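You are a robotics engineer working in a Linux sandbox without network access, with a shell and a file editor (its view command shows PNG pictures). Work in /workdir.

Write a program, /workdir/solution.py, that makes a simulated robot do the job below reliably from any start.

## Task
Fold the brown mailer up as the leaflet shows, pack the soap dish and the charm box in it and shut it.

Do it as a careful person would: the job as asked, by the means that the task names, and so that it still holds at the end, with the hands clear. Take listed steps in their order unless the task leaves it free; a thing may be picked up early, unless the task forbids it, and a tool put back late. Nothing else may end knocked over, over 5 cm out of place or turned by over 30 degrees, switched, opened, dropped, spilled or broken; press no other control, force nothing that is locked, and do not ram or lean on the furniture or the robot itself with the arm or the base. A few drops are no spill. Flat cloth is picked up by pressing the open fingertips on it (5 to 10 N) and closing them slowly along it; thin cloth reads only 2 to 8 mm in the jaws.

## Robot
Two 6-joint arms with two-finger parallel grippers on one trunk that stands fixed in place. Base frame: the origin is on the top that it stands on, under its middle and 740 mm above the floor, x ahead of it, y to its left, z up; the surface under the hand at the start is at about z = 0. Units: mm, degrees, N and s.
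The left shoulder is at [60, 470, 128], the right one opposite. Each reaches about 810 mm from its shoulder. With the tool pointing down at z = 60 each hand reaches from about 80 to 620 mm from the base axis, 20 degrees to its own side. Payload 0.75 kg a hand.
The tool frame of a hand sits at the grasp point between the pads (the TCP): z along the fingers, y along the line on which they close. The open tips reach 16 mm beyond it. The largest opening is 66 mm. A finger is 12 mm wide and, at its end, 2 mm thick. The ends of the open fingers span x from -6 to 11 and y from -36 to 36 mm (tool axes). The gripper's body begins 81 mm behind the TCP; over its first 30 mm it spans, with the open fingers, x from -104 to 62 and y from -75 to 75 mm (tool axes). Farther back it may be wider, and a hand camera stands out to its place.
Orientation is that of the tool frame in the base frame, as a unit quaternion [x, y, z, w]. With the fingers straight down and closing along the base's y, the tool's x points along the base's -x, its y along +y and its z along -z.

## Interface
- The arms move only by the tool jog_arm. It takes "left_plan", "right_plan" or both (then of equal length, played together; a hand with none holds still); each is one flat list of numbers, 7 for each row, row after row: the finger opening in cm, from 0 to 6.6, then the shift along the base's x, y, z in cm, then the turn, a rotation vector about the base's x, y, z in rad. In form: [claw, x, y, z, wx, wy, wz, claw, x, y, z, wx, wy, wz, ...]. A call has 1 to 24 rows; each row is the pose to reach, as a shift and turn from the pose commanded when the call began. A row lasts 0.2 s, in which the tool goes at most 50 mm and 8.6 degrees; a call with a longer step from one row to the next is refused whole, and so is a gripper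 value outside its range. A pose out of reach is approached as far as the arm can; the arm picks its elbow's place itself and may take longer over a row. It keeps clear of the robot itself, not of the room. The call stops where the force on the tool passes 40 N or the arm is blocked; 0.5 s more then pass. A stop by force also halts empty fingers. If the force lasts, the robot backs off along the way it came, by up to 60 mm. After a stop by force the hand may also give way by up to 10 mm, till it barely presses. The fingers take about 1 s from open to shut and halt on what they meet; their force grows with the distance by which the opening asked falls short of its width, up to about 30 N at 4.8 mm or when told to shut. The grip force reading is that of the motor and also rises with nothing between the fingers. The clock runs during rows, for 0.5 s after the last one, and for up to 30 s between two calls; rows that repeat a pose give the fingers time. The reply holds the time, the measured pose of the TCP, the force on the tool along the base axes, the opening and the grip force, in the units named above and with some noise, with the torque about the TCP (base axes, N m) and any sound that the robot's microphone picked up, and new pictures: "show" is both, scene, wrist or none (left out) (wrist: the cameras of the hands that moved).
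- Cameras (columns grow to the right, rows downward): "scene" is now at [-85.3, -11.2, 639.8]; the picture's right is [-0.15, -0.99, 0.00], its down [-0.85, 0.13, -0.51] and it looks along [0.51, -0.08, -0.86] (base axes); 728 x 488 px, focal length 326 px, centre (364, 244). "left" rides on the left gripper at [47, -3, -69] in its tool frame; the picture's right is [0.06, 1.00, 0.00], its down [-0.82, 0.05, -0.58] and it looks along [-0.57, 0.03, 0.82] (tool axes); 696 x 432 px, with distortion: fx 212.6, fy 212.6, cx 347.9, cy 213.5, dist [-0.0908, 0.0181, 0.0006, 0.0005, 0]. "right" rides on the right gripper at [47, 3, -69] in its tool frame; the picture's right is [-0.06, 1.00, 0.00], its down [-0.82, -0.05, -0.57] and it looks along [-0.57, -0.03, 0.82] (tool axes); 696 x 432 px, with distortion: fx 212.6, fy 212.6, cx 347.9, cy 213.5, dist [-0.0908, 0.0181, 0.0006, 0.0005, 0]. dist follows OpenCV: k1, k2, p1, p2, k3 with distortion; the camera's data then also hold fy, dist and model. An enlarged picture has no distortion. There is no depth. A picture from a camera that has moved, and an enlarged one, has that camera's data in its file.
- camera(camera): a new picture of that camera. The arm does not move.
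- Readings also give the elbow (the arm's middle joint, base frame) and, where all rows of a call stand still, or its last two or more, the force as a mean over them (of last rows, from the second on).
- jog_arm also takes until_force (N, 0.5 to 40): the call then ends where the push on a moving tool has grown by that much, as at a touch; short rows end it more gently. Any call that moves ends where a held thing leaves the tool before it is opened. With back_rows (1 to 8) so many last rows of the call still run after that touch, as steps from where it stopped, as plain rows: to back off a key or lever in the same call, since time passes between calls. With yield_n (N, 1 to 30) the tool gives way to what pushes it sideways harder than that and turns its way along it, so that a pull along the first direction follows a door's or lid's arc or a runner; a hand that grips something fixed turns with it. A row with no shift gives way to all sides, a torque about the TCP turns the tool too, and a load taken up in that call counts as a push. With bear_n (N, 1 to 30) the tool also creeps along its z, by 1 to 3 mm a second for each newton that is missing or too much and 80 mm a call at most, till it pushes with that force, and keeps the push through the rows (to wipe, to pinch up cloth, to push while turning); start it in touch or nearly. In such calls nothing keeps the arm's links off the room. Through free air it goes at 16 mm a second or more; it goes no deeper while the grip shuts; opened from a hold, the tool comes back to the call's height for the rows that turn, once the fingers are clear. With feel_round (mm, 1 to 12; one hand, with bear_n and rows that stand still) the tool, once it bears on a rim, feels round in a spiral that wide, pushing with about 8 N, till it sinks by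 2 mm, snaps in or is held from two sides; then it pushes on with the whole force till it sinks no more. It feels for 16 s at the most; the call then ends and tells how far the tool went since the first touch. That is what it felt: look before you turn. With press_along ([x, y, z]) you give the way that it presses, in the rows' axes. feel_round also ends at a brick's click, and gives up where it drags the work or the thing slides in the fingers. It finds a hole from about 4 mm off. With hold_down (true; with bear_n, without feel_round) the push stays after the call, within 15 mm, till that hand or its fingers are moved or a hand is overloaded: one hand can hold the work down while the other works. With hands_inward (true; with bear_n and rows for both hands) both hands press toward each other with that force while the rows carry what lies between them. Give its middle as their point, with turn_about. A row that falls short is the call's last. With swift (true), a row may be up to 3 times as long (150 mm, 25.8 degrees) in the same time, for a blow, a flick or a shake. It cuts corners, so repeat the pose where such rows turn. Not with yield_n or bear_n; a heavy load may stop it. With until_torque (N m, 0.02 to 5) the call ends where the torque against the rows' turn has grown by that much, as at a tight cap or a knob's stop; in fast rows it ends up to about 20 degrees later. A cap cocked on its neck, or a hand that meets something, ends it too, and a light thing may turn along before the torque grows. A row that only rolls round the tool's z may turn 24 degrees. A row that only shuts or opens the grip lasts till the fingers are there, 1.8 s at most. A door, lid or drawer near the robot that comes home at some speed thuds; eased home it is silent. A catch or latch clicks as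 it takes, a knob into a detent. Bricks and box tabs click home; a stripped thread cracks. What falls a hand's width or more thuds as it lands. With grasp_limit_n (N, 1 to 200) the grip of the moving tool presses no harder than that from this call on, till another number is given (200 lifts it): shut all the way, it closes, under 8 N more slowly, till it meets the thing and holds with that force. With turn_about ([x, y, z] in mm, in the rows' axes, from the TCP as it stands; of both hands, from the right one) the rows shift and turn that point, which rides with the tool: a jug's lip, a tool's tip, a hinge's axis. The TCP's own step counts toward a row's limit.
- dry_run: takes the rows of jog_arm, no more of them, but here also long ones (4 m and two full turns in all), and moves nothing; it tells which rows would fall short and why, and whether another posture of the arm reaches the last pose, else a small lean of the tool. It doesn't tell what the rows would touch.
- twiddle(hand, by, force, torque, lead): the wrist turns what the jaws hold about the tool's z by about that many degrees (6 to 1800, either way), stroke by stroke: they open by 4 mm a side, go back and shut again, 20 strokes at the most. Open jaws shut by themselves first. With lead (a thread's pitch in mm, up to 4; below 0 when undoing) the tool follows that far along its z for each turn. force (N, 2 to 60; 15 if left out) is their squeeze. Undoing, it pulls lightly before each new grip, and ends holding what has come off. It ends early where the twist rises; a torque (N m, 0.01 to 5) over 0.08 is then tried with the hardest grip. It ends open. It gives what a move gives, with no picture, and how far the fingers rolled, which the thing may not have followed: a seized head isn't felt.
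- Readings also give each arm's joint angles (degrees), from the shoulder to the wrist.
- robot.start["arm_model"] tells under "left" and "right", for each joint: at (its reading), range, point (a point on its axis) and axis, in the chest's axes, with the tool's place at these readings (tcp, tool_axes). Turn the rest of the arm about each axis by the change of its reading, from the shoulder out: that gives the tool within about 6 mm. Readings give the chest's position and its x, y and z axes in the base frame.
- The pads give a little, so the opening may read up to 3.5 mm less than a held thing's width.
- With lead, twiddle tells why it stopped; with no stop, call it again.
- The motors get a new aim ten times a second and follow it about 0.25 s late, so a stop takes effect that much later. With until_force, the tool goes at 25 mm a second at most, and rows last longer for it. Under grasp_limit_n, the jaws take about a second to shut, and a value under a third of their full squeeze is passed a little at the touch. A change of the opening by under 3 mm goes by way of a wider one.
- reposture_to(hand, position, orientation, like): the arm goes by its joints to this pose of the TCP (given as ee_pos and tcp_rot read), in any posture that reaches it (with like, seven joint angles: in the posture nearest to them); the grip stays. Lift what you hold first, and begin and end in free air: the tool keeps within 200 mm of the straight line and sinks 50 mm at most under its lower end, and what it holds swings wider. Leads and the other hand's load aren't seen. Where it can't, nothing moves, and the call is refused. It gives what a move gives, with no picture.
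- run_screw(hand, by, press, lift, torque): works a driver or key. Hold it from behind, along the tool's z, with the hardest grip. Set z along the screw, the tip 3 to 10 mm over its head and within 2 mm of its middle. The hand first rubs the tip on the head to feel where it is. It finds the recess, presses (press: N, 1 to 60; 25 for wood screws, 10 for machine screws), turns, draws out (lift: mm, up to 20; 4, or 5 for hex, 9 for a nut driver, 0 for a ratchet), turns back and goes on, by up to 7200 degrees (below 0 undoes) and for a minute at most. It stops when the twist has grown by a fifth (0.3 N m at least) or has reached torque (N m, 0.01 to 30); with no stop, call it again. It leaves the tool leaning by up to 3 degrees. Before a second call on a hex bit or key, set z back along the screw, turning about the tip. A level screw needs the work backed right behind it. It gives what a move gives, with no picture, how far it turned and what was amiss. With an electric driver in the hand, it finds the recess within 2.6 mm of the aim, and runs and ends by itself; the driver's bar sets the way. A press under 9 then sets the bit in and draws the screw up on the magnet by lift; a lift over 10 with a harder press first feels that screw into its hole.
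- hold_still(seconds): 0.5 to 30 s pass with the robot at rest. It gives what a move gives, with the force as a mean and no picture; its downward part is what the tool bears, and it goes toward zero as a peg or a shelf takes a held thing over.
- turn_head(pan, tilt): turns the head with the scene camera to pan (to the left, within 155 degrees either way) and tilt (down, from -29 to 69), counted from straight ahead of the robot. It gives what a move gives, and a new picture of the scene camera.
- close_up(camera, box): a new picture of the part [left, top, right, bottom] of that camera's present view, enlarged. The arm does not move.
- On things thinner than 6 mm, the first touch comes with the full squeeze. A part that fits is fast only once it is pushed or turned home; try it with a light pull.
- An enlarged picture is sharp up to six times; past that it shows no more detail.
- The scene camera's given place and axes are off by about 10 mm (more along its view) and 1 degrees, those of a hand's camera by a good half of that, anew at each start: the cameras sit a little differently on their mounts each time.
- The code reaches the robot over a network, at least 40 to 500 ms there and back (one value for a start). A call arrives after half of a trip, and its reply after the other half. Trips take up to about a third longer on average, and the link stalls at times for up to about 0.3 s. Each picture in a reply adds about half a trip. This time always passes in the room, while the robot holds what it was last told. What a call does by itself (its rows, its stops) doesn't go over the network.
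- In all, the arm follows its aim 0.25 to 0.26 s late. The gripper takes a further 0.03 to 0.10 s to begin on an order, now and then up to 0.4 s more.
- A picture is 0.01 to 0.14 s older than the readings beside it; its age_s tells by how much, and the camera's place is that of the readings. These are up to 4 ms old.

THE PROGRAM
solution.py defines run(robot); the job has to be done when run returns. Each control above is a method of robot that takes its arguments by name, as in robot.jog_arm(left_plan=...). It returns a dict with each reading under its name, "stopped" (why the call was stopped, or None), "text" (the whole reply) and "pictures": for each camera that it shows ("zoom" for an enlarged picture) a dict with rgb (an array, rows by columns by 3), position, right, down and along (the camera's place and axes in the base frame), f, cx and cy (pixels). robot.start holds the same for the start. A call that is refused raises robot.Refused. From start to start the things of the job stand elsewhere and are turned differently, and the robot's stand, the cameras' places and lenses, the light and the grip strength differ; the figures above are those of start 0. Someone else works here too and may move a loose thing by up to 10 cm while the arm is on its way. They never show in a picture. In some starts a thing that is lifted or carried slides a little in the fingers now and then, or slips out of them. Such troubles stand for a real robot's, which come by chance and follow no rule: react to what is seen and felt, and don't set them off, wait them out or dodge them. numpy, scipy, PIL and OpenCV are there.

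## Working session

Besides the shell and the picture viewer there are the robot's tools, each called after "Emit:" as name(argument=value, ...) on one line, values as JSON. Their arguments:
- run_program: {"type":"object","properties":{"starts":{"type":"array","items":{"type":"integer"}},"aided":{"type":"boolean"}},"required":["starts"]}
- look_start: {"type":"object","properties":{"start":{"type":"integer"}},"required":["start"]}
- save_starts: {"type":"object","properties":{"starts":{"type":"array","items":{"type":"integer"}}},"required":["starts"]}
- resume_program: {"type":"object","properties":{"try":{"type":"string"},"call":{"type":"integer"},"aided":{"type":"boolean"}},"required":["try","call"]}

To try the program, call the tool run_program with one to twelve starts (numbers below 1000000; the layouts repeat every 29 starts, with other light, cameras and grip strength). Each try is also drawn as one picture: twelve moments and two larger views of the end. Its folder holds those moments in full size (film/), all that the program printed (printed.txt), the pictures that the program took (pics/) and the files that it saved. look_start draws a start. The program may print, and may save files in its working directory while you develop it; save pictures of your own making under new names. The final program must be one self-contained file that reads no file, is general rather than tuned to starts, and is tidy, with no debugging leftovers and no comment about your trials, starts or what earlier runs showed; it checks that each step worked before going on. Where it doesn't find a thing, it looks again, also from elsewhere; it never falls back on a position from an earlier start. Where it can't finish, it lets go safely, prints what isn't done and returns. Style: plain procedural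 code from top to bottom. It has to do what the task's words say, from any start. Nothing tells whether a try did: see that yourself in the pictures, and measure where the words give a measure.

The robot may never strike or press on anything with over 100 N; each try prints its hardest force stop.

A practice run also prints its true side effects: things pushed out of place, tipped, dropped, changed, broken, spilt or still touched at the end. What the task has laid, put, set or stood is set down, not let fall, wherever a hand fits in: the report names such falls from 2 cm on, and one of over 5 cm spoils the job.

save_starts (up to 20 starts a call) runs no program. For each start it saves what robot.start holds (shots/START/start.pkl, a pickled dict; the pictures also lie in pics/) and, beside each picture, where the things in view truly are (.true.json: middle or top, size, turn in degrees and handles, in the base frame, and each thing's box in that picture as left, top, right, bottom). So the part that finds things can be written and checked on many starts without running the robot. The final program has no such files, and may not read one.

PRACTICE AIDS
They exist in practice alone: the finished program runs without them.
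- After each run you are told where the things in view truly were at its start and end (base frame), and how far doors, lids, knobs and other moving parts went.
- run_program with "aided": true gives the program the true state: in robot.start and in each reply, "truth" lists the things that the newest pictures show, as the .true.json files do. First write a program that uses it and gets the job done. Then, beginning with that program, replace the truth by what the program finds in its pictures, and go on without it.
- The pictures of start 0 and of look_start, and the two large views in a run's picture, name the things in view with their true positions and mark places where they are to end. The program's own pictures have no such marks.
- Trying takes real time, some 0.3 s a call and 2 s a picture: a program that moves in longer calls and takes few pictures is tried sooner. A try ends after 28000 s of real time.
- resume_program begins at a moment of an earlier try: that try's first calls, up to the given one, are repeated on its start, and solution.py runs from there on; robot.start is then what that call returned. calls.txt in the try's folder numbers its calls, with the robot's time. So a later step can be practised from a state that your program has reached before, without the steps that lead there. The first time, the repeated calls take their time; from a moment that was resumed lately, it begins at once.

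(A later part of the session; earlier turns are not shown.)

```bash
cd /workdir && cat d_pack.py d_shut.py d_zmain.py dev.py e.py mk.py lg.sh
```

```text
# ---------------------------------------------------------------- moving the two things

def over(place, z, roll, grip, push=0.):
    """An aim in the base frame. roll: the way that the tool's -x points, and that the hand leans."""
    return dict(at=np.r_[place[:2], z], roll=roll, swing=np.cross(UP, np.r_[20 * polar(roll), 0.]), grip=grip, finger=0,
                push=-push * UP, shut=0)


def hand_for(place):
    return 'left' if place[1] > 0 else 'right'


def bearing(place):
    """Direction and distance of a place from the nearer shoulder."""
    x, y = place[:2] - SHOULDER[hand_for(place)][:2]
    return np.degrees(np.arctan2(y, x)), np.hypot(x, y)


def find_ware(name):
    """Look for a thing on the table: with the scene camera, turning the head if need be, and with the hands' cameras."""
    for pan in (0, 30, -30):
        for camera in ('scene',) + HANDS:
            if camera == 'scene' and pan:
                S['robot'].turn_head(pan=pan, tilt=66)
            place = ware_in(name, *look(camera))
            if camera == 'scene' and pan:
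                S['robot'].turn_head(pan=0, tilt=66)
            if place is not None:
                return place
        move({hand: [aim(hand, (300, 60 + 2 * pan, 200), (0, 0), -90, 66, 0)] for hand in HANDS}, step=40, wait=1)
    raise Trouble(f'the {name} was not found')


def hover(name, place):
    """Bring the nearer hand over a thing. Gives its place as the hand's camera sees it, or None."""
    hand = hand_for(place)
    for _ in range(4):
        way = bearing(place)[0]
        move({hand: [over(place[:2] + 20 * polar(way), 75, way, 66)]}, step=40, wait=1)
        seen = ware_in(name, *look(hand))
        note('   seen', name, seen, place)
        if seen is None or np.hypot(*(seen - place)[:2]) < 15:
            return seen
        place = seen


def drag(name, place, goal):
    """Slide a thing over the table with the shut fingers."""
    hand, place = hand_for(place), hover(name, place)
    if place is not None:
        z, way = TOPS[name], bearing(place)[0]
        move({hand: [over(place, 45, way, 0), over(place, z + 8, way, 0)]}, step=15)
        move({hand: [over(place, z, way, 0, 4)]}, step=5)
        st('drag')
        move({hand: [over(goal, z, bearing(goal)[0], 0, 4)]}, step=12)
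        move({hand: [over(goal, z + 8, bearing(goal)[0], 0), over(goal, 90, bearing(goal)[0], 0)]}, step=20)


def in_the_way(name, place, poses):
    """Whether a thing lies near the flat blank at any of these poses."""
    points = np.c_[np.mgrid[-1:2, -1:2].reshape(2, -1).T * WARES[name] / 2, np.zeros(9)] @ turn(z=place[2]).T
    return min(off_outline(to_mailer(points + [*place[:2], 0.], pose)[:, :2]).min() for pose in poses) < 38


def make_room(goal):
    """Slide the two things aside where they lie on the blank's way to this pose."""
    for name in WARES:
        for _ in range(3):
            place = find_ware(name)
            if not in_the_way(name, place, np.linspace(pose_now(), goal, 9)[2:]):
                break
            drag(name, place, np.array([250., np.sign(place[1]) * 350 + goal[1]]))
            stand_clear()


def pick(name, place):
    """Grip a thing across its width and lift it. False if it is not in the hand."""
    hand, (way, distance) = hand_for(place), bearing(place)
    if distance - 75 * abs(polar(place[2] - way)[1]) < 100 or distance < 150:
        drag(name, place, place[:2] + (215 - distance) * polar(way))
        return False
    place = hover(name, place)
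    if place is None:
        return False
    roll = way / 2 + (place[2] - way / 2 + 90) % 180 - 90
    move({hand: [over(place, 60, roll, 66), over(place, 30, roll, 66)]}, step=20)
    settle(hand)
    move({hand: [over(place, 1, roll, 66, 2)]}, step=8, wait=1)
    note('   down', miss(hand))
    if miss(hand)[2] < 8:
        move({hand: [dict(at=S[hand]['aim']['at'] + (miss(hand)[2] + 2) * UP, push=np.zeros(3))]})
        move({hand: [dict(grip=WARES[name][1], shut=1)]}, wait=4)
    move({hand: [dict(at=np.r_[place[:2], 20], push=np.zeros(3))]}, step=12)
    note('   width', S['last'][hand + '_width'])
    return holding(hand, name)


def holding(hand, name):
    return abs(S['last'][hand + '_width'] - WARES[name][1] + 2) < 6


def put_in(hand, name, half):
    """Carry a thing over the side wall and set it down, tilted a little so that the fingers clear the walls.

    half: -1 for the half of the mailer that is far from this hand, +1 for the near one."""
    u = half * (WARES[name][1] / 2 + 8.5)
    go(hand, dict(at=(215, -25, 40), lean=(-12 * half, -20), mount=-90), step=25)
    if holding(hand, name):
        go(hand, dict(at=(185, -20, 95)), dict(at=(u - 15 * half, -8, 92)), step=25)
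    if not holding(hand, name):
        return
    settle(hand)
    go(hand, dict(at=(u - 8 * half, -2, 55)), dict(at=(u - 3 * half, 5, 28)), step=12)
    settle(hand, within=2)
    go(hand, dict(at=(u, 6, 10)), step=5, wait=1)
    st('set')
    go(hand, dict(grip=WARES[name][1] + 9, shut=0), wait=3)
    go(hand, dict(at=(u - 16 * half, -18, 85)), step=15)


def wares_inside(hand):
    """Where the things lie in the mailer, in its own frame."""
    go(hand, dict(at=(25, -30, 120), lean=(12, -20), mount=-90, grip=0, shut=0), wait=1)
    picture, view = look(hand)
    places = {name: ware_in(name, picture, view, 3.) for name in WARES}
    places = {name: np.r_[to_mailer(np.r_[place[:2], 0.], pose_now())[:2], (place[2] - S['yaw']) % 180 - 90]
              for name, place in places.items() if place is not None}
    note('   inside', places)
    return {name: place for name, place in places.items() if abs(place[0]) < 75 and abs(place[1]) < 50}


def pack():
    inside = {}
    for name in WARES:
        for _ in range(6):
            place = find_ware(name)
            hand = hand_for(place)
            if pick(name, place):
                put_in(hand, name, 1 if any(other[0] * side(hand) < 0 for other in inside.values()) else -1)
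                inside = wares_inside(hand)
            else:
                move({hand: [dict(grip=66., shut=0), dict(at=S[hand]['aim']['at'] + 50 * UP)]})
            locate()
            mark('packed')
            if name in inside:
                break
        else:
            raise Trouble(f'the {name} could not be put into the mailer')
# ---------------------------------------------------------------- shutting the lid

def hold_box(hand):
    """Press the shut fingers on the top of a side wall."""
    for u in (85, 88, 82):
        go(hand, dict(at=(u + 25, -45, 110), lean=(36, -15), mount=-90, grip=0, finger=0), dict(at=(u, -38, 72)), step=40)
        settle(hand)
        go(hand, dict(at=(u, -38, 61), push=(0, 0, -3)), dict(push=(0, 0, -12)), step=4)
        st('holding', 1)
        if fingertip(hand)[2] > 56:
            return
        go(hand, dict(push=(0, 0, 0)), dict(at=(u + 10, -38, 85)))


def tuck_aim(angle, along, u):
    """The aim of a hand that holds the upright lid or its tuck, with the tuck bent forward by this angle."""
    tuck = flap_at((0, 0), (0, -1), (-1, 0), 53.)
    return dict(at=np.array([u, 61., 170.]) + along * ray(tuck, 90 - angle), axes=posture(tuck, 90 - angle, -25), finger=0)


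def take_lid(hand, along, u):
    """Grip the upright lid from above, that far over the tuck's crease."""
    go(hand, dict(at=(200, 0, 240), lean=(25, 0), mount=0, grip=36, finger=0), tuck_aim(0, 75, u + 40), step=40)
    settle(hand)
    go(hand, tuck_aim(0, along, u), step=20)
    settle(hand)
    close_on_card(hand)


def fold_wing(hand):
    """Push a wing round with the fingertips while the other hand holds the lid."""
    def behind(angle, gap=4):
        u, y = 38 * polar(angle) + gap * polar(angle - 90)
        return 76.4 + u, 60 - y, 122
    helper = other(hand)
    take_lid(helper, -14, -5)
    go(helper, dict(push=(0, 0, -4)))
    go(hand, dict(at=(200, 60, 150), lean=(25, 5), mount=-90, grip=0, finger=0), dict(at=(170, 100, 135)), dict(at=(114, 100, 122)), step=40)
    settle(hand)
    go(hand, *[dict(at=behind(angle), lean=lean) for angle, lean in ((-15, (25, 5)), (30, (28, 0)), (60, (30, -10)), (90, (30, -20)),
                                                                     (120, (24, -28)))], step=10)
    move({hand: [aim(hand, behind(154), (16, -30), push=(-1, 2.2, 0))], helper: [aim(helper, push=(0, -2, -4))]}, step=8)
    dwell(7)
    st('dwelt', 1)
    move({hand: [aim(hand, behind(120), (24, -28), push=(0, 0, 0))], helper: [aim(helper, push=(0, 0, -4))]}, step=15)
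    go(hand, dict(at=behind(85, 8), lean=(30, -20)), dict(at=(140, -10, 130)), step=15)
    go(helper, dict(push=(0, 0, 0), grip=36), tuck_aim(0, 75, 35), dict(at=(200, 0, 240)), step=30)
    st('wing', 1)


def crease_tuck(hand):
    take_lid(hand, 28, 10)
    for angle, back in (30, 0), (60, 5), (84, 18):
        one = tuck_aim(angle, 28, 10)
        go(hand, {**one, 'at': one['at'] + (0, back, 0)}, step=10)
        st(angle, 1)
    dwell(5)
    go(hand, tuck_aim(55, 28, 10), dict(grip=30), tuck_aim(55, 75, 35), step=15)
    S['angles']['tuck'] = 54.
    st('tuck', 1)


def on_lid(lid, back):
    """A point of the lid's outer face, that far back from the tuck's crease."""
    return np.r_[10., (57.5, 61.) + (109 - back) * polar(90 + lid) + 1.5 * polar(lid)]


def on_tuck(lid, tuck, along, gap=0):
    """A point of the tuck's outer face, with the lid's and the tuck's creases at these angles."""
    return np.r_[10., (57.5, 61.) + 109 * polar(90 + lid) + along * polar(90 + lid + tuck) + (1.5 + gap) * polar(lid + tuck)]


def tuck_in(hand):
    """Bend the tuck under with one finger, pinch it and the lid between both, and lead it behind the front wall."""
    def leaning(angle):
        return tuck_aim(angle, 0, 0)['axes']
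    go(hand, dict(at=(30, 10, 250), axes=leaning(0), grip=46, finger=-1), dict(at=on_tuck(0, 54, 37, 14)))
    settle(hand)
    for lid, tuck, along in (1, 56, 37), (4, 75, 36), (8, 95, 35), (10, 108, 34), (11, 116, 34):
        go(hand, dict(at=on_tuck(lid, tuck, along)), step=6)
        st((lid, tuck), 1)
    mark('bent')
    go(hand, dict(finger=0, grip=36), wait=2)
    st('pinched')
    for lid, far in (16, 20), (25, 23), (37, 27), (50, 30), (60, 30), (68, 30):
        front, back = on_tuck(lid, 117, 34), on_lid(lid, far)
        _, y, z = back - front
        go(hand, dict(at=front, axes=leaning(np.degrees(np.arctan2(z, y))), grip=34, finger=-1), step=8)
        st(lid, 1)
    mark('entered')
    for lid, lean, grip in (68, 25, 50), (72, 8, 62), (80, 5, 62), (88, 5, 62):
        go(hand, dict(at=on_lid(lid, 30), axes=leaning(lean), grip=grip, finger=1), step=6)
        st(lid)


def press_lid(hand):
    go(hand, dict(at=on_lid(91, 30), push=(0, 0, -8)), wait=3)
    st('pressed')
    dwell(8)
    go(hand, dict(push=(0, 0, 0)), dict(at=(10, -22, 150)), step=10)
    st('off', 1)


def shut_lid():
    hold_box('left')
    crease_tuck('right')
    mark('creased')
    tuck_in('right')
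    press_lid('right')
    unhold('left', (40, 0, 50))
    go('right', dict(at=(200, -30, 170)))


def shut_mailer():
    for hand in HANDS:
        fold('a wing of the lid', {('wing', side(hand)): 85}, 18, fold_wing, hand)
    shut_lid()
    locate({'lid': 90, 'tuck': 90})
    if S['angles']['lid'] < 82:
        raise Trouble('the lid would not stay shut')
# ---------------------------------------------------------------- the job

def run(robot):
    robot = begin(robot)
    prepare(robot)
    try:
        survey()
        mark('surveyed')
        fold_mailer()
        pack()
        shut_mailer()
        print('The mailer is folded, packed and shut.')
    except (Trouble, Hitch) as trouble:
        st('trouble', 2)
        let_go()
        print(f'The job is not done: {trouble}.')
    st('end', 2)
import pickle,time
LOG=open('log.txt','w',buffering=1)
def note(*a): print(*a,file=LOG)
np.set_printoptions(precision=1,suppress=True,linewidth=200)
PICS=2
class Wrap:
    def __init__(s,robot,n): s.r=robot;s.start=robot.start;s.Refused=robot.Refused;s.n=n;s.states={}
    def __getattr__(s,k):
        def f(**kw):
            s.n+=1
            return getattr(s.r,k)(**kw)
        return f
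def mark(tag=''):
    w=S['robot'];w.states[w.n]=pickle.dumps({a:({x:y for x,y in b.items() if x!='pictures'} if a=='last' else b) for a,b in S.items() if a not in('robot','sights')})
    pickle.dump(w.states,open('states.pkl','wb'));note('MARK',w.n,tag,'t',S['last']['time'],time.strftime('%H:%M:%S'))
def begin(robot):
    w=Wrap(robot,RESUME[0] if RESUME else 0)
    if RESUME: S.update(pickle.loads(RESUME[1]));S['robot']=w;[S[h]['aim'].setdefault('shut',0) for h in HANDS]
    return w
def extra(r):
    note('   |',' | '.join(l for l in r['text'].split('\n') if not l.startswith(('left_','right_','time','chest','head','truth','left j','right j','stops so')))[:400])
def A(r=None):
    r=r or S['robot'].camera(camera='scene');r={'truth':r.get('truth') or []};o={t['name'][13:]:t['now'] for t in r.get('truth',[]) if 'now' in t}
    for t in r.get('truth',[]):
        if t['name']=='brown mailer lid': o['Z']=t['centre'][2]
    m=[(*map(int,t['centre']),t['yaw'],t['tilt']) for t in r.get('truth',[]) if t['name']=='brown mailer']
    return ' '.join(''.join(w[0] for w in k.split())+('g' if 'wing' in k else '')+'=%.0f'%v for k,v in sorted(o.items()) if abs(v)>1.5)+' '+str(m)
def st(tag='',look=0):
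    note(' ',S['robot'].n,tag,*[f"{h[0]}{fingertip(h)} F{force(h).round().astype(int)}w{S['last'][h+'_width']:.0f}" for h in HANDS if fingertip(h)[0]<185 or fingertip(h)[2]<90],A(None if look>=PICS else S['last']))
def err(h): return side_axes(h).T@miss(h)
def show_q(h,**k): print('   q',h,joints_for(h,{**S[h]['aim'],**aim(h,**k)}))
def zoom(P=(0,0,30),w=200):
    c=S['robot'].camera(camera='scene')['pictures']['scene'];u,v=project(c,view_of(c),S['centre']+turn(z=S['yaw'])@P)[0]
    return S['robot'].close_up(camera='scene',box=[int(u-w/2),int(v-w*.4),int(u+w/2),int(v+w*.4)])
_command=command
WARN={}
def command(hand,aim):
    q0=S[hand]['q'];r=_command(hand,aim);q=S[hand]['q'];w=[]
    if q[4]<11: w.append('singular')
    if not(-102<q[1]<68 and 6<q[2]<174 and abs(q[3])<165 and q[4]<123 and abs(q[5])<168): w.append('limit')
    if abs(q-q0).max()>25: w.append('jump')
    if w:
        key=(hand,tuple(w),tuple(np.round(aim['at']/40)))
        if key not in WARN: WARN[key]=1;note('   WARN',hand,w,q.round(0),'at',side_axes(hand).T@(aim['at']-S['centre']))
    return r
def report(pose,angles,hoped,bare):
    note('   loc',pose,pose-pose_now(),np.round(100*np.array(bare)).astype(int),' '.join(f"{''.join(map(str,k))}={angles[k]:.0f}" for k in {'front':0,'back':0,**(hoped or {})}),'|',A(S['last']))
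    n=S['robot'].n
    pickle.dump(dict(sights=[{k:(np.uint8(v) if k in('card','valid') else v) for k,v in s.items() if isinstance(k,str)} for s in S['sights']],pose=pose_now(),angles=S['angles'],hoped=hoped or {},fit=(pose,angles),truth=A(S['last'])),open(f'loc{n}.pkl','wb'))
def run(robot):
    robot=begin(robot)
    hand='right';S['clicks']=0
    S['angles'].update({('top', side(hand)): 57., ("inner", side(hand)): 35.})
    dwell(5);let_go();locate({('outer', side(hand)): 90});st('sprung',2);mark('sprung')
    fold('a side wall', {('outer', side(hand)): 90}, 12, fold_side_wall, hand)
    pack()
    shut_mailer();st('end',2)
# python3 mk.py            : dev build of the whole job
# python3 mk.py RUN CALL   : dev build resuming, with run() from e.py
# python3 mk.py final      : tidy build
import sys,pickle,glob,re
src=''.join(open(f).read().rstrip('\n')+'\n\n\n' for f in sorted(glob.glob('[a-d]_*.py')))
if sys.argv[1:]==['final']:
    src=''.join(l for l in src.splitlines(True) if not re.match(r'\s*(st|mark|note|extra|report)\(|\s*robot = begin',l))
    open('solution.py','w').write(src.rstrip('\n')+'\n')
elif sys.argv[1:]:
    d=glob.glob('runs/%03d_start%s'%(int(sys.argv[1].split(':')[0]),(sys.argv[1]+':*').split(':')[1]))[0];n=int(sys.argv[2]);res=(n,pickle.load(open(d+'/states.pkl','rb'))[n])
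    open('solution.py','w').write(f'RESUME={res!r}\n'+src+open('dev.py').read()+'\n'+open('e.py').read())
else: open('solution.py','w').write('RESUME=None\n'+src+open('dev.py').read())
#!/bin/bash
# lg.sh RUN START from to  : compact log
sed -n "/${3:-.}/,/${4:-NEVER}/p" runs/$(printf %03d $1)_start$2/log.txt | sed -E 's/ +/ /g; s/\[ /[/g; s/ \]/]/g; s/locate (\[[^]]*\] \[[^]]*\]).*\| true/loc \1/; s/ [0-9]{2}:[0-9:]+$//; s/(l|r)(fe|be|ow)=(-13|90|89) //g' | cut -c1-${W:-190}
```

```bash
cd /workdir && cat c_find.py c_track.py c_wares.py
```

```text
# ---------------------------------------------------------------- finding the blank, and the arms' errors

def picture_of(camera):
    """A new picture, with the camera's colour cast taken out."""
    picture = S['robot'].camera(camera=camera)['pictures'][camera]
    gains = S.setdefault(camera + ' gains', grey_gains(picture['rgb']))
    return {**picture, 'rgb': picture['rgb'] * gains}


def from_above(picture, view, image, z, middle, cells, cell):
    """An image of the picture's size, laid on the level z: rows run along y and columns along x."""
    x, y = np.meshgrid(*[m + (np.arange(cells) - cells // 2) * cell for m in middle])
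    points = np.c_[x.ravel(), y.ravel(), np.full(x.size, z)]
    pixels = np.float32(project(picture, view, points))
    local = (points - view[0]) @ view[1]
    pixels[np.hypot(local[:, 0], local[:, 1]) > 2 * local[:, 2]] = -9
    return cv2.remap(image, pixels.reshape(cells, cells, 2), None, cv2.INTER_LINEAR)


def rough_pose(picture, view, middle, reach, yaws):
    """The pose, within reach of middle, at which the blank best covers the brown of a picture."""
    half, cell = 75, 4.
    cells = 2 * (half + int(reach / cell)) + 1
    brown = np.float32(card_mask(picture['rgb']))
    seen = from_above(picture, view, brown - (picture['rgb'].min(2) > 90) * (1 - brown), CARD, middle, cells, cell)
    grid = np.dstack(np.meshgrid(*[(np.arange(2 * half + 1) - half) * cell] * 2))
    best = (-np.inf,)
    for yaw in yaws:
        off = off_outline(grid @ turn(z=yaw)[:2, :2])
        match = cv2.matchTemplate(seen, np.float32((off < 0) * 2. - (off < 30)), cv2.TM_CCORR)
        row, column = np.unravel_index(match.argmax(), match.shape)
        best = max(best, (match.max(), *(middle + (np.array([column, row]) - len(match) // 2) * cell), yaw))
    return np.array(best[1:])


def edge_rays(picture, view, pose, within):
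    """Rays to those edges of card that lie near the blank's outline."""
    directions = rays(picture, card_edges(picture['rgb']))
    near = abs(off_outline(to_mailer(on_level(view, directions, CARD), pose)[:, :2])) < within
    return directions[near][::max(1, near.sum() // 300)]


def blank_in(picture):
    """The flat blank's pose and the scene camera's error, or None."""
    view = view_of(picture)
    rough = rough_pose(picture, view, np.array([170., 0.]), 260, range(-180, 180, 3))
    directions = edge_rays(picture, view, rough, 20)
    if len(directions) < 150:
        return None

    def misses(x):
        return outline_misses(directions, nudged(view, x), rough + x[6:])
    x = robust_fit(misses, np.zeros(9), np.array([8, 8, 14, 1, 1, 1, 30, 30, 10.]), (20, 10, 5, 3, 2))
    return (rough + x[6:], x[:6]) if np.mean(abs(misses(x)) < 4) > .6 else None


def seat_of(hand):
    """Where the hand's camera is said to sit, in the tool's frame."""
    start = S['robot'].start
    p, R = np.array(start[hand + '_ee_pos']), Rotation.from_quat(start[hand + '_tcp_rot']).as_matrix()
    place, axes = view_of(start['pictures'][hand])
    return R.T @ (place - p), R.T @ axes


def joints_in(hand, picture):
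    """Joint angles at which a hand's picture was taken."""
    (place, axes), seat = view_of(picture), S[hand]['seat']
    return inverse(hand, place - axes @ seat[1].T @ seat[0], axes @ seat[1].T)


def hand_view(hand, q, errors):
    (p, R), seat = true_pose(hand, q, errors), nudged(S[hand]['seat'], errors[9:])
    return p + R @ seat[0], R @ seat[1]


def look(camera):
    """A new picture, and where its camera truly is."""
    picture = picture_of(camera)
    if camera == 'scene':
        return picture, nudged(view_of(picture), S['scene error'])
    return picture, hand_view(camera, joints_in(camera, picture), S[camera]['errors'])


def tip_marks(pictures):
    """For both open fingers, the column of the tip's innermost corner and the row of its topmost one."""
    bright = cv2.resize(np.max([p['rgb'].max(2) for p in pictures], 0)[140:230], None, fx=4, fy=4)
    dark = cv2.morphologyEx(np.uint8(bright < .58 * np.median(bright[:, 1240:1540])), cv2.MORPH_OPEN, np.ones((3, 3)))
    marks = []
    for first, inner in ((920, np.max), (1400, np.min)):
        rows, columns = np.nonzero(dark[:, first:first + 460])
        marks += [(inner(columns) + first - 1.5) / 4, (rows.min() - 1.5) / 4 + 140] if len(rows) else [np.nan] * 2
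    return np.array(marks)


def arm_errors(hand, pictures, pose):
    """Fit an arm's errors to its camera's pictures of the flat blank and of its own fingertips."""
    spread = np.array([2., 2, 2, 2, 2, 3, 20, 20, 2, 4, 4, 4, .7, .7, .7])
    corners = np.array([TIP + [x, y, 0.] for y in (-34., 34.) for x in (-4.9, 4.9)])
    marks, views, errors = tip_marks(pictures), [], np.zeros(15)

    def misses(x):
        tips = project(pictures[0], nudged(S[hand]['seat'], x[9:]), corners)[range(4), [0, 1, 0, 1]] - marks
        tips = np.nan_to_num([(tips[0] + tips[2]) / 2, tips[1], tips[3]])
        return np.concatenate([np.repeat(tips, 50)]
                              + [outline_misses(d, hand_view(hand, q, x), pose) for q, d in views])
    for picture in pictures:
        q = joints_in(hand, picture)
        views.append((q, edge_rays(picture, hand_view(hand, q, errors), pose, 15 if views else 60)))
        errors = robust_fit(misses, errors, spread, (20, 8) if views[1:] else (120, 60, 30, 15, 8))
    errors = robust_fit(misses, errors, spread, (5, 3))
    return errors, np.mean(abs(misses(errors)) < 6)


def set_frame(pose):
    S['centre'], S['yaw'] = np.array([pose[0], pose[1], 0.]), pose[2]


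def pose_now():
    return np.array([*S['centre'][:2], S['yaw']])


def find_blank():
    """Find the flat blank with the scene camera, turning the head if need be."""
    for pan, tilt in ((0, 66), (-20, 66), (20, 66), (0, 52)):
        S['robot'].turn_head(pan=pan, tilt=tilt)
        picture = picture_of('scene')
        found = blank_in(picture)
        if found:
            return picture, found[0]
    raise Trouble('the flat mailer was not found')


def survey():
    """Find the blank, and learn from pictures of it how far the arms and cameras are off."""
    set_frame((210., 0., 90.))
    move({hand: [aim(hand, (220, 0, 200), (0, 0), 0, 66, 0)] for hand in HANDS}, step=40)
    for _ in range(3):
        scene, pose = find_blank()
        set_frame((210., np.clip(pose[1], -70, 70), 90.))
        pictures = {hand: [] for hand in HANDS}
        for at, lean, mount in (((200, 0, 190), (0, 0), 0), ((150, 60, 90), (25, 0), -70), ((130, 80, 65), (20, 25), 0),
                                ((150, 0, 110), (10, 0), 0), ((130, -70, 80), (10, -10), 70),
                                ((115, 0, 60), (40, 0), 0)):
            move({hand: [aim(hand, at, lean, mount)] for hand in HANDS}, step=40, wait=2)
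            for hand in HANDS:
                pictures[hand].append(picture_of(hand))
        fits = {hand: arm_errors(hand, pictures[hand], pose) for hand in HANDS}
        note(pose, fits)
        if min(share for _, share in fits.values()) > .75:
            break
        move({hand: [aim(hand, (220, 0, 200), (0, 0), 0)] for hand in HANDS}, step=40)
    else:
        raise Trouble('the hand cameras could not be matched to the mailer')
    shift = np.r_[np.mean([errors[6:8] for errors, _ in fits.values()], 0), 0.]
    for hand in HANDS:
        S[hand]['errors'] = fits[hand][0] - np.r_[np.zeros(6), shift, np.zeros(6)]
        adopt(hand)
    view, error = view_of(scene), blank_in(scene)[1]
    S['scene error'] = error - np.r_[shift @ view[1], 0., 0., 0.]
    set_frame(pose - shift)


def prepare(robot):
    S.update(robot=robot, last=robot.start, clicks=0, angles=dict.fromkeys(PANELS, 0.))
    for hand in HANDS:
        S[hand] = dict(errors=np.zeros(15), seat=seat_of(hand), sag=SAG)
        resync(hand)
        S[hand]['sent'] = reading(hand)[0] + [0., 0., 7.4], DOWN


def table_edge():
    """How far ahead the table reaches."""
    picture, view = look('scene')
    level = from_above(picture, view, picture['rgb'].max(2), 0., (350., 0.), 151, 3.)
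    light = np.percentile(level, 70, axis=0)
    drop = light[:-4] - np.maximum(light[4:], np.roll(light, -14)[:-4])
    k = np.argmax(np.convolve(drop[:-12], [1, 1, 1], 'same'))
    return 350. + 3 * (k + 2 - 75) if drop[k] > 25 and light[k + 4] < 135 else np.inf
# ---------------------------------------------------------------- following the mailer as it is folded

def mirrored(half):
    return list(half) + [(-x, y) for x, y in half[::-1]]


def panel_table():
    """For each panel of the blank: the panel it hangs on, a point of its hinge, the way out from it, its outline."""
    panels = {'front': ('floor', (0, -56.5), (0, -1), mirrored(HALF[:5] + [(85., -56.5)])),
              'back': ('floor', (0, 56.5), (0, 1), mirrored([(85., 56.5), (85., 116.)])),
              'lid': ('back', (0, 115.6), (0, 1), mirrored([(78., 115.), (78., 224.6)])),
              'tuck': ('lid', (0, 224.6), (0, 1), mirrored([(72.5, 224.)] + LID[13:]))}
    for s in (1, -1):
        inner = [(154., 53.6)] + SIDE[3:]
        for name, parent, hinge, outline in (
                ('wing', 'lid', 76.4, LID[2:11]), ('back ear', 'back', 85., EAR + [(85., 113.6)]),
                ('front ear', 'front', 85., [(x, -y) for x, y in EAR + [(85., 113.6)]]),
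                ('outer', 'floor', 88.3, [(87., 58.2), (148., 58.2), (148., -58.2), (87., -58.2)]),
                ('top', ('outer', s), 147.3, [(147., 53.8), (155., 53.8), (155., -53.8), (147., -53.8)]),
                ('inner', ('top', s), 154.2, inner + [(x, -y) for x, y in inner[::-1]])):
            panels[name, s] = parent, (s * hinge, 0), (s, 0), np.array(outline) * [s, 1]
    return panels


PANELS = panel_table()
FLOOR = np.array(mirrored([(88.3, -56.5), (88.3, 56.5)]))


def faces(angles):
    """Both faces of every panel, as polygons in the mailer's frame, with the creases at these angles."""
    frames, outlines = {'floor': (np.eye(3), 1.6 * UP)}, {'floor': FLOOR}
    for name, (parent, hinge, out, outline) in PANELS.items():
        (R, p), bend, hinge = frames[parent], turn(*angles[name] * np.cross([*out, 0.], UP)), np.array([*hinge, 0.])
        frames[name], outlines[name] = (R @ bend, p + R @ (hinge - bend @ hinge)), np.array(outline)
    return [outlines[name] @ R.T[:2] + p + z * R[:, 2] for name, (R, p) in frames.items() for z in (-1.4, 1.4)]


def sighting(camera):
    """A new picture without its distortion: where it shows card, and how far each pixel can be trusted."""
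    picture, view = look(camera)
    K, dist = lens(picture)
    rgb = cv2.GaussianBlur(cv2.undistort(picture['rgb'], K, dist), (0, 0), .5)
    sight = dict(view=view, K=K, card=card_mask(rgb))
    tint = 1 - rgb[..., 2] / (rgb[..., 0] + 1.)
    sure = sight['card'] & (shadow(sight, pose_now(), faces(S['angles']), 1) > .5)
    warm = tint > (.7 * np.median(tint[sure]) if sure.sum() > 300 else .2)
    card = sight['card'] & warm
    dark = cv2.morphologyEx(np.uint8((rgb.max(2) < 90) & ~card), cv2.MORPH_OPEN, np.ones((3, 3)))
    v, u = np.indices(card.shape)
    fingers = (camera != 'scene') & (abs(u - 355) < 1.6 * (v - 140))
    doubt = cv2.dilate(np.float32(dark * (.3 + .7 * (fingers | warm))), np.ones((5, 5)))
    return {**sight, 'card': np.float32(card), 'valid': 1 - doubt}


def shadow(sight, pose, polygons, shrink):
    """The mailer's silhouette in a picture, made smaller by this factor."""
    height, width = (int(size // shrink) for size in sight['card'].shape)
    place, axes = sight['view']
    local = (np.vstack(polygons) @ turn(z=pose[2]).T + [pose[0], pose[1], 0.] - place) @ axes
    local[:, 2] = np.maximum(local[:, 2], 10.)
    pixels = np.int32(np.rint(16 * (((local / local[:, 2:] @ sight['K'].T)[:, :2] + .5) * 2 / shrink - .5)))
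    image, first = np.zeros((2 * height, 2 * width), np.uint8), 0
    for polygon in polygons:
        cv2.fillPoly(image, [pixels[first:first + len(polygon)]], 255, shift=4)
        first += len(polygon)
    return np.float32(cv2.resize(image, (width, height), interpolation=cv2.INTER_AREA)) / 255


def shrunk(sight, key, shrink):
    if (key, shrink) not in sight:
        height, width = (size // shrink for size in sight[key].shape)
        sight[key, shrink] = cv2.resize(sight[key][:height * shrink, :width * shrink], (width, height),
                                        interpolation=cv2.INTER_AREA)
    return sight[key, shrink]


def differences(sights, pose, polygons, shrink):
    return [(shadow(sight, pose, polygons, shrink) - shrunk(sight, 'card', shrink)) * shrunk(sight, 'valid', shrink)
            for sight in sights]


def mismatch(sights, pose, polygons, shrink):
    """The number of pixels in which the silhouette and the pictures disagree."""
    return sum(abs(d).sum() for d in differences(sights, pose, polygons, shrink)) * shrink ** 2


def fit_mailer(sights, pose, angles, loose):
    """The pose and the crease angles that fit the pictures. loose: how far those creases may be off, in degrees."""
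    names, polygons = [name for name in PANELS if angles[name] or name in loose], faces(angles)
    steps = [np.array([x, y, yaw]) for x in range(-120, 121, 20) for y in range(-120, 121, 20)
             for yaw in range(-30, 31, 10)]
    pose = pose + min(steps, key=lambda step: mismatch(sights[:1], pose + step, polygons, 4) + 3 * abs(step).sum())
    for name in loose:
        if loose[name] > 20:
            angles = min(({**angles, name: angle} for angle in [angles[name], *range(0, 111, 10)]),
                         key=lambda bent: mismatch(sights, pose, faces(bent), 4) + 3 * abs(bent[name] - angles[name]))
    spread = np.array([20., 20., 10.] + [loose.get(name, 3.) for name in names])
    prior = np.r_[pose, [angles[name] for name in names]]

    def misses(x, shrink):
        bent = faces({**angles, **dict(zip(names, x[3:]))})
        return np.concatenate([cv2.GaussianBlur(d, (0, 0), 1.5).ravel() for d in differences(sights, x, bent, shrink)])
    x = prior.copy()
    for shrink in (8, 8, 4, 4, 4, 2, 2, 2, 1, 1):
        r, nudges = misses(x, shrink), shrink * np.r_[1., 1., .5, np.full(len(names), 1.5)]
        J = np.array([(misses(x + d, shrink) - misses(x - d, shrink)) / 2 / d.sum() for d in np.diag(nudges)])
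        w = .5 / shrink / (1 + (r / .4) ** 2) ** 2
        x -= np.linalg.solve((J * w) @ J.T + np.diag(spread ** -2), (J * w) @ r + (x - prior) / spread ** 2)
    return x[:3], {**angles, **dict(zip(names, x[3:]))}


def stand_clear(height=125.):
    """Take both hands off to the sides, where their cameras see the mailer."""
    move({hand: [aim(hand, (225, -45, height), (24, -14), -90, 0, 0, (0, 0, 0), shut=0)] for hand in HANDS}, step=40, wait=1)
    for hand in HANDS:
        if np.linalg.norm(miss(hand)) > 6:
            note('   anchor', hand, miss(hand))
            anchor(hand)


def uncovered(sight, pose, angles):
    """The share of the mailer's silhouette in which a picture shows no card."""
    area = shadow(sight, pose, faces(angles), 2) * shrunk(sight, 'valid', 2)
    return 1 - (area * shrunk(sight, 'card', 2)).sum() / (area.sum() + 1)


def locate(hoped=None):
    """Look at the mailer and bring its pose and creases up to date. hoped: the angles that a step was to bring about."""
    guesses = [S['angles']] + ([{**S['angles'], **hoped}] if hoped else [])
    loose = {'front': 6, 'back': 6, 'lid': 3, **dict.fromkeys(hoped or (), 30)}
    for height in (125., 180., 230.):
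        stand_clear(height)
        S['sights'] = sights = [sighting(camera) for camera in ('scene',) + HANDS]
        pose, angles = min((fit_mailer(sights, pose_now(), guess, loose) for guess in guesses),
                           key=lambda fit: mismatch(sights, fit[0], faces(fit[1]), 2))
        report(pose, angles, hoped, [uncovered(sight, pose, angles) for sight in sights])
        set_frame(pose)
        if np.mean([uncovered(sight, pose, angles) for sight in sights]) < .35:
            S['angles'].update({name: angles[name] for name in loose})
            return
    raise Trouble('the mailer was lost from sight')
# ---------------------------------------------------------------- finding the two things

WARES = {'soap dish': np.array([90., 56.]), 'charm box': np.array([85., 50.])}
TOPS = {'soap dish': 4., 'charm box': 17.}                 # the height at which a finger meets their middles


def ware_mask(name, rgb):
    """Pixels of the dish's blue, or of the box's pink."""
    r, g, b = np.moveaxis(cv2.GaussianBlur(np.float32(rgb), (0, 0), .7), 2, 0)
    if name == 'soap dish':
        return (b > 1.3 * r + 8) & (g > .95 * r) & (b > 1.2 * g)
    return (r > 1.12 * g + 6) & (b - g > -.25 * (r - g)) & (r > b + 8)


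def ware_in(name, picture, view, z=0.):
    """Middle (x, y) and direction of the length of a thing that lies flat at height z, or None."""
    mask = cv2.morphologyEx(np.uint8(ware_mask(name, picture['rgb'])), cv2.MORPH_CLOSE, np.ones((7, 7)))
    found = []
    for contour in cv2.findContours(mask, cv2.RETR_EXTERNAL, cv2.CHAIN_APPROX_NONE)[0]:
        if len(contour) < 30:
            continue
        points = on_level(view, rays(picture, contour), z + 11)[:, :2]
        middle, size, yaw = cv2.minAreaRect(np.float32(points))
        off = abs(np.sort(size)[::-1] - WARES[name] - 5).max()
        if off < 17 and -150 < middle[0] < 430 and abs(middle[1]) < 580:
            found.append((off, *middle, yaw + 90 * (size[0] < size[1])))
    return np.array(min(found)[1:]) if found else None
```

```bash
cd /workdir && cat b_vision.py; for s in 21; do echo == $s; W=200 ./lg.sh 84 $s 'MARK.*a side wall' | tail -40; done
```

```text
# ---------------------------------------------------------------- pictures

CARD = 3.
EAR = [(85., 60.), (133., 60.), (137.6, 64.5), (137.6, 98.3), (112.5, 111.8), (87., 113.6)]
SIDE = [(85., 58.2), (148.3, 58.2), (149.3, 53.8), (211.5, 50.4), (211.5, 40.5), (214.6, 38.5), (214.6, 20.8),
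        (211.5, 18.8)]
LID = [(85., 116.), (78., 116.), (78., 118.7), (86., 119.8), (93.5, 123.5), (102., 130.3), (110., 139.), (119., 151.5),
       (127., 164.8), (127., 201.), (78., 218.), (78., 224.5), (72.5, 227.), (72.5, 257.5), (70., 267.5),
       (62.5, 275.), (52.5, 277.5), (0., 277.5)]
HALF = ([(0., -105.), (6., -106.5), (9.5, -110.), (11., -116.), (85., -116.)] + [(x, -y) for x, y in EAR[::-1] + SIDE]
        + SIDE[::-1] + EAR + LID)
SLOT = np.array([(79.5, 17.9), (84.3, 17.9), (84.3, 41.5), (79.5, 41.5)])


def outline_lines():
    """Points along the flat blank's edges, and the outward normal at each."""
    shapes = [np.array(HALF + [(-x, y) for x, y in HALF[-2:0:-1]])]
    shapes += [(SLOT * [a, b])[::-a * b] for a in (1, -1) for b in (1, -1)]
    points, normals = [], []
    for shape in shapes:
        for a, b in zip(shape, np.roll(shape, -1, 0)):
            count = int(np.linalg.norm(b - a) * 2) + 1
            points += list(np.linspace(a, b, 2 * count + 1)[1::2])
            normals += [np.array([b[1] - a[1], a[0] - b[0]]) / np.linalg.norm(b - a)] * count
    return cKDTree(points), np.array(normals)


OUTLINE, NORMALS = outline_lines()
NEAREST = OUTLINE.query(np.mgrid[-400:400, -400:400].transpose(1, 2, 0))[1]


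def off_outline(points):
    """Signed distance of points in the mailer's frame from the flat blank's outline; negative inside."""
    cell = np.clip(np.rint(points).astype(int) + 400, 0, 799)
    k = NEAREST[cell[..., 0], cell[..., 1]]
    gap = points - OUTLINE.data[k]
    across, whole = np.sum(gap * NORMALS[k], -1), np.linalg.norm(gap, axis=-1)
    return np.where(whole > abs(across) + 1.5, np.sign(across) * whole, across)


def view_of(picture):
    """Place and axes (right, down, along) that a picture's camera is said to have."""
    axes = np.array([picture['right'], picture['down'], picture['along']], float).T
    return np.array(picture['position'], float), Rotation.from_matrix(axes).as_matrix()


def lens(picture):
    K = np.array([[picture['f'], 0, picture['cx']], [0, picture.get('fy', picture['f']), picture['cy']], [0, 0, 1.]])
    return K, np.array(picture.get('dist', np.zeros(5)), float)


def rays(picture, pixels):
    """Directions, in the camera's axes, in which pixels look."""
    flat = cv2.undistortPoints(np.array(pixels, float).reshape(-1, 1, 2), *lens(picture)).reshape(-1, 2)
    return np.c_[flat, np.ones(len(flat))]


def project(picture, view, points):
    local = (np.reshape(points, (-1, 3)) - view[0]) @ view[1]
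    local[:, 2] = np.maximum(local[:, 2], 1.)
    return cv2.projectPoints(local, np.zeros(3), np.zeros(3), *lens(picture))[0].reshape(-1, 2)


def on_level(view, directions, z):
    """Where rays meet the level plane at height z."""
    d = directions @ view[1].T
    return view[0] + d * ((z - view[0][2]) / np.minimum(d[:, 2], -.02))[:, None]


def grey_gains(rgb):
    """Gains that turn the table, the coolest of the large light areas, into a middle grey."""
    light = cv2.blur(rgb, (5, 5)).reshape(-1, 3).astype(float)
    light = light[light.min(1) > .65 * np.percentile(light.min(1), 90)]
    order = np.argsort(light[:, 0] / light[:, 2])
    return np.float32(165 / np.median(light[order[len(order) // 10:len(order) * 2 // 5]], 0))


def card_mask(rgb):
    """Pixels of the colour of brown card."""
    r, g, b = np.moveaxis(cv2.GaussianBlur(rgb.astype(np.float32), (0, 0), .8), 2, 0)
    return (r - b > .19 * r) & (r > 70) & (g - b > .35 * (r - b)) & (g - b < .85 * (r - b))


def card_edges(rgb):
    """Points on the edges of brown card, to a part of a pixel, but none along the robot's dark parts."""
    warm = cv2.GaussianBlur(rgb[..., 0].astype(np.float32) - rgb[..., 2], (0, 0), .9)
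    gx, gy = cv2.Scharr(warm, cv2.CV_32F, 1, 0) / 32, cv2.Scharr(warm, cv2.CV_32F, 0, 1) / 32
    size = np.hypot(gx, gy)
    dark = cv2.morphologyEx(np.uint8(rgb.max(2) < 80), cv2.MORPH_OPEN, np.ones((7, 7)))
    v, u = np.nonzero((size > 5) & (cv2.dilate(dark, np.ones((9, 9))) == 0))
    at, inward = np.c_[u, v], np.c_[gx[v, u], gy[v, u]] / size[v, u, None]

    def sample(image, k):
        return map_coordinates(image, (at + k * inward).T[::-1], order=1)
    before, peak, after = sample(size, -1), size[v, u], sample(size, 1)
    card = np.float32(card_mask(rgb))
    keep = (peak >= before) & (peak > after) & (sample(card, 2.5) > .9) & (sample(card, -2.5) < .6)
    shift = (after - before) / np.maximum(4 * peak - 2 * before - 2 * after, 1e-6)
    return (at + shift[:, None] * inward)[keep]


def to_mailer(points, pose):
    """Base-frame points in the frame of a mailer that lies at pose (x, y, yaw)."""
    return (points - [pose[0], pose[1], 0.]) @ turn(z=pose[2])


def nudged(view, change):
    """A camera's view shifted (mm) and turned (degrees) along its own axes."""
    return view[0] + view[1] @ change[:3], view[1] @ turn(*change[3:6])


def outline_misses(directions, view, pose):
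    """How far the edge points are seen from the blank's outline, as angles in thousandths."""
    points = on_level(view, directions, CARD)
    reach = np.linalg.norm(points - view[0], axis=1)
    return 1000 * off_outline(to_mailer(points, pose)[:, :2]) / reach * np.sqrt(np.minimum(view[0][2] / reach * 1.5, 1))


def robust_fit(misses, start, spread, scales):
    """Least squares that ignores misses far over the scale, with a prior of this spread about zero."""
    x = np.array(start, float)
    for scale in scales:
        for _ in range(4):
            r = misses(x)
            J = np.array([misses(x + 1e-7 * s * e) - r for s, e in zip(spread, np.eye(len(x)))]).T / 1e-7
            w = 1 / (1 + (r / scale) ** 2) ** 2 / scale ** 2 / 4
            H = (J.T * w) @ J + np.eye(len(x))
            x -= spread * np.linalg.solve(H, (J.T * w) @ r + x / spread)
    return x
== 21
 WARN right ['jump'] [50. 67. 11. 28. 106. 20.] at [68. -90. 60.]
 301 back l[25.6 -19. 2.2] F[-2 0 21]w0 r[54.5 47.6 198.9] F[1 3 -1]w0 Z=114 bw=91 fw=91 lbe=87 l=10 riw=97 rwt=82 tf=-8 [(245, 51, 2, 121.0, 0)]
 306 rolled l[25.9 -19. 2.1] F[-2 -1 21]w0 r[57.4 -15.5 55.7] F[4 4 1]w49 bw=91 fw=91 lbe=88 liw=9 low=68 lwt=-4 riw=97 rwt=82 [(245, 51, 2, 121.0, 0)]
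 309 deep r[52.5 -10.3 37.8] F[3 0 15]w38 fw=90 lbe=88 lfe=87 liw=24 low=58 lwt=2 riw=97 rwt=82 [(225, 74, 6, 123.0, 3)]
MARK 309 deep t 592.6
 313 squeezed r[92.3 -8.1 40.5] F[0 1 13]w38 fw=90 lbe=88 lfe=87 liw=26 llwg=2 low=57 lwt=3 riw=97 rwt=82 [(224, 72, 6, 122.0, 3)]
 314 ('seated', 0) r[89.4 -10.1 32.] F[-1 -3 24]w20 bw=83 fw=85 liw=17 llwg=5 lwt=12 riw=97 [(229, 61, 41, 124.0, 27)]
 | stopped in row 2 (right hand): the held thing left the tool; the commanded pose is now the measured one
 | stopped in row 2 (right hand): the held thing left the tool; the commanded pose is now the measured one
 320 squeezed r[87.9 -7.5 38.6] F[1 4 15]w13 bw=83 fw=85 liw=13 llwg=5 low=85 rwt=82 [(230, 51, 4, 125.0, 2)]
 321 ('seated', 0) r[87.4 -8.7 38.4] F[2 6 27]w13 bw=83 fw=85 lbe=88 liw=13 llwg=5 low=85 rwt=82 [(230, 51, 3, 125.0, 1)]
 | stopped in row 2 (right hand): the held thing left the tool; the commanded pose is now the measured one
 | stopped in row 2 (right hand): the held thing left the tool; the commanded pose is now the measured one
 327 squeezed r[88. -9. 38.] F[-1 1 16]w12 bw=83 fw=84 liw=20 llwg=5 low=86 lwt=3 rwt=82 [(232, 51, 6, 124.0, 3)]
 328 ('seated', 0) r[91.5 -10.2 37.2] F[2 4 29]w15 bw=83 fw=84 lbe=88 liw=24 llwg=5 low=84 lwt=4 rwt=82 [(232, 52, 8, 124.0, 4)]
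HITCH fold_side_wall the tabs did not click home
 | stopped in row 4 (right hand): the held thing left the tool; the commanded pose is now the measured one
 anchor right [7.1 -5.5 -3.5]
 loc [388.7 -8.2 134.6] [129.7 -56.8 11.5] [37 97 1] front=95 back=92 outer-1=128 | Z=226 bw=83 fw=84 liw=11 llwg=5 lwt=-2 l=2 riw=97 rwt=82 [(356, -43, 120, 118.0, 23)]
 WARN right ['limit', 'jump'] [33. 60. 11. 27. 123. 7.] at [123.3 33.4 136.]
 WARN right ['limit'] [32. 60. 11. 26. 125. 3.] at [148.8 13.8 147.]
 WARN right ['limit'] [30. 60. 11. 25. 127. -1.] at [174.2 -5.8 158.]
 WARN right ['limit'] [28. 59. 11. 24. 129. -5.] at [199.6 -25.4 169.]
 anchor left [-0.8 2.6 -6.3]
 anchor right [-107.2 -50.6 -40.3]
 loc [489.2 -130.5 101.4] [100.4 -122.3 -33.2] [17 85 21] front=100 back=86 outer-1=97 | Z=234 bw=83 fw=83 liw=4 llwg=5 l=5 riw=97 rwt=82 tf=-10 [(388, -124, 124, 129.0, 15)]
 WARN left ['jump'] [-32. 51. 12. -24. 112. -54.] at [225. -45. 230.]
 WARN right ['limit'] [25. 59. 11. 23. 130. -7.] at [46.2 -82. 185.6]
 WARN right ['limit'] [23. 58. 11. 24. 130. -5.] at [68.6 -77.4 191.1]
 WARN right ['limit'] [19. 56. 11. 25. 130. -1.] at [113.3 -68.1 202.2]
 WARN right ['limit'] [14. 54. 11. 26. 131. 2.] at [158. -58.9 213.3]
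 WARN right ['limit'] [8. 53. 11. 28. 131. 6.] at [202.7 -49.6 224.4]
 WARN right ['limit'] [6. 52. 11. 29. 132. 8.] at [225. -45. 230.]
 | right hand out of reach, approached as far as the arm can: row 1 (row 1: joint 5 at its end (1 is at the shoulder); short by 11.0 mm and 2.0 degrees)
 loc [509. -159.3 109.6] [19.9 -28.8 8.2] [11 72 51] front=100 back=85 outer-1=123 | Z=236 bw=83 fw=83 liw=4 llwg=5 lwt=-5 l=6 riw=97 rwt=82 [(391, -133, 125, 129.0, 14)]
 342 trouble r[22.8 44.2 142.3] F[-2 -3 -2]w7 Z=236 bw=83 fw=83 liw=4 llwg=5 lwt=-5 l=6 riw=97 rwt=82 [(391, -133, 125, 129.0, 14)]
 WARN right ['limit'] [26. 55. 20. 22. 126. -10.] at [22.8 44.2 142.3]
 WARN right ['limit'] [26. 55. 11. 24. 133. -7.] at [29.3 35.7 186.3]
 | right hand out of reach, approached as far as the arm can: row 2 (row 2: joint 5 at its end (1 is at the shoulder); short by 10.0 mm and 0.0 degrees)
 345 end r[28.2 50.3 155.9] F[0 -3 0]w22 [(634, -22, -649, 94.0, 130)]
```

```bash
cd /workdir && for s in 20; do echo == $s; W=200 ./lg.sh 84 $s 'MARK.*a side wall' | tail -45; done; ls runs/084_start20 runs/084_start20/film
```

```text
== 20
MARK 263 deep t 518.3
 | stopped in row 2 (right hand): the held thing left the tool; the commanded pose is now the measured one
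 268 squeezed r[89.6 -6. 19.6] F[2 1 0]w12 Z=115 bw=84 fw=91 liw=110 llwg=2 lwt=69 rwt=82 [(246, 1, 2, 96.0, 0)]
 269 ('seated', 0) r[88.7 -6.5 10.4] F[0 0 4]w12 Z=115 bw=84 fw=91 liw=110 llwg=2 lwt=69 rwt=82 [(246, 2, 2, 96.0, 0)]
 273 squeezed r[91.4 -7.8 19.9] F[2 2 -1]w14 Z=115 bw=84 fw=91 liw=109 llwg=2 lwt=70 rwt=82 [(246, 1, 2, 96.0, 0)]
 274 ('seated', 0) r[88.9 -7.8 10.7] F[-1 0 4]w10 Z=115 bw=84 fw=91 liw=106 llwg=2 lwt=74 rwt=82 [(246, 1, 2, 96.0, 0)]
 278 squeezed r[90.5 -6.6 19.] F[1 1 -1]w12 Z=115 bw=84 fw=91 liw=103 llwg=2 lwt=76 rwt=82 [(246, 1, 2, 97.0, 0)]
 279 ('seated', 2) r[90.7 -6. 8.9] F[-1 -1 2]w12 Z=115 bw=84 fw=91 liw=100 llwg=2 lwt=80 rwt=82 [(246, 1, 2, 97.0, 0)]
 anchor left [-1.3 3.6 -4.9]
 loc [247.9 1.2 96.3] [7.9 2.8 0.3] [10 1 2] front=92 back=85 outer-1=94 | liw=99 llwg=2 lwt=80 riw=97 rwt=82 [(246, 1, 2, 97.0, 0)]
MARK 284 a side wall t 546.0
 seen soap dish [26.8 261.8 153.3] [26.7 262.8 152.9]
 down [0.9 1.4 0.6]
 width 55.0
 300 set l[-35.3 6. 12.5] F[2 0 5]w55 Z=115 bw=84 fw=91 liw=99 lwt=80 riw=97 rwt=82 [(246, 1, 2, 97.0, 0)]
 inside {'soap dish': array([-37.5, 7.3, 1.6])}
 loc [248. 1.6 96.1] [0.1 0.4 -0.2] [9 16 10] front=92 back=86 | liw=99 llwg=2 lwt=80 riw=97 rwt=82 [(247, 1, 2, 96.0, 0)]
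MARK 308 packed t 589.0
 seen charm box [78.1 -274.9 22.7] [78.8 -276.5 22.7]
 down [0.6 1.1 0.2]
 width 47.9
 323 set r[-33.8 6.8 13.2] F[2 0 6]w48 Z=115 bw=84 fw=91 liw=99 lwt=80 riw=97 rwt=82 [(247, 1, 2, 96.0, 0)]
 inside {'soap dish': array([-40.2, 9.1, 0.9]), 'charm box': array([34.2, 9.4, -3.1])}
 loc [247. -0.2 96.] [-1. -1.7 -0.] [10 23 21] front=92 back=86 | liw=99 llwg=2 lwt=80 riw=97 rwt=82 [(246, -1, 2, 96.0, 0)]
MARK 331 packed t 627.1
 | stopped in row 2 (right hand): the held thing left the tool; the commanded pose is now the measured one
 338 grip r[-5.1 60.7 158.2] F[-1 -1 0]w15 Z=90 bw=84 llwg=2 lwt=80 riw=97 rwt=82 tf=-14 [(370, 46, 32, 96.0, 33)]
HITCH fold_wing a flap could not be gripped
 loc [382.4 -0.9 111.2] [135.4 -0.8 15.2] [89 100 69] front=103 back=84 wing1=33 | [(934, -90, -682, 69.0, 89)]
 WARN right ['limit', 'jump'] [23. 56. 11. 27. 124. 14.] at [225. -45. 180.]
 anchor right [-11.6 -6.4 -6.9]
 loc [406.5 -63. 141.4] [24.1 -62.1 30.2] [90 100 100] front=104 back=84 wing1=-3 | [(934, -90, -682, 69.0, 89)]
 WARN right ['limit'] [23. 56. 11. 26. 125. 11.] at [167.7 30.2 186.2]
 WARN right ['limit'] [24. 56. 11. 24. 128. 3.] at [184. 8.7 198.8]
 WARN right ['limit'] [24. 56. 11. 21. 131. -5.] at [200.4 -12.8 211.2]
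 WARN right ['limit'] [25. 56. 11. 20. 132. -9.] at [208.6 -23.5 217.5]
 WARN right ['limit'] [25. 57. 11. 19. 133. -13.] at [216.8 -34.3 223.8]
 | right hand out of reach, approached as far as the arm can: row 7 (row 7: joint 5 at its end (1 is at the shoulder); short by 3.0 mm and 4.0 degrees)
 loc [491. -42.1 148.9] [84.5 20.9 7.5] [93 99 62] front=103 back=87 wing1=40 | [(934, -90, -682, 69.0, 89)]
 352 trouble r[79.7 162.5 157.4] F[3 -3 0]w0 [(934, -90, -682, 69.0, 89)]
 WARN right ['limit'] [24. 51. 24. 19. 126. -12.] at [79.7 162.5 157.4]
 WARN right ['limit'] [24. 55. 11. 22. 134. -8.] at [87.6 160.4 190.3]
 WARN right ['limit'] [23. 53. 11. 23. 137. -7.] at [95.6 158.3 223.3]
 | right hand out of reach, approached as far as the arm can: row 1 (row 1: joint 5 at its end (1 is at the shoulder); short by 5.0 mm and 0.0 degrees)
 355 end r[78.6 164.1 161.6] F[1 -1 -1]w22 [(934, -90, -682, 69.0, 89)]
runs/084_start20:
calls.txt
film
film.png
loc100.pkl
loc108.pkl
loc116.pkl
loc124.pkl
loc155.pkl
loc186.pkl
loc230.pkl
loc284.pkl
loc308.pkl
loc33.pkl
loc331.pkl
loc344.pkl
loc348.pkl
loc352.pkl
loc54.pkl
loc90.pkl
log.txt
pics
printed.txt
solution.py
states.pkl

runs/084_start20/film:
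00_0s.png
01_37s.png
02_75s.png
03_127s.png
04_196s.png
05_285s.png
06_368s.png
07_465s.png
08_546s.png
09_591s.png
10_657s.png
11_669s.png
```

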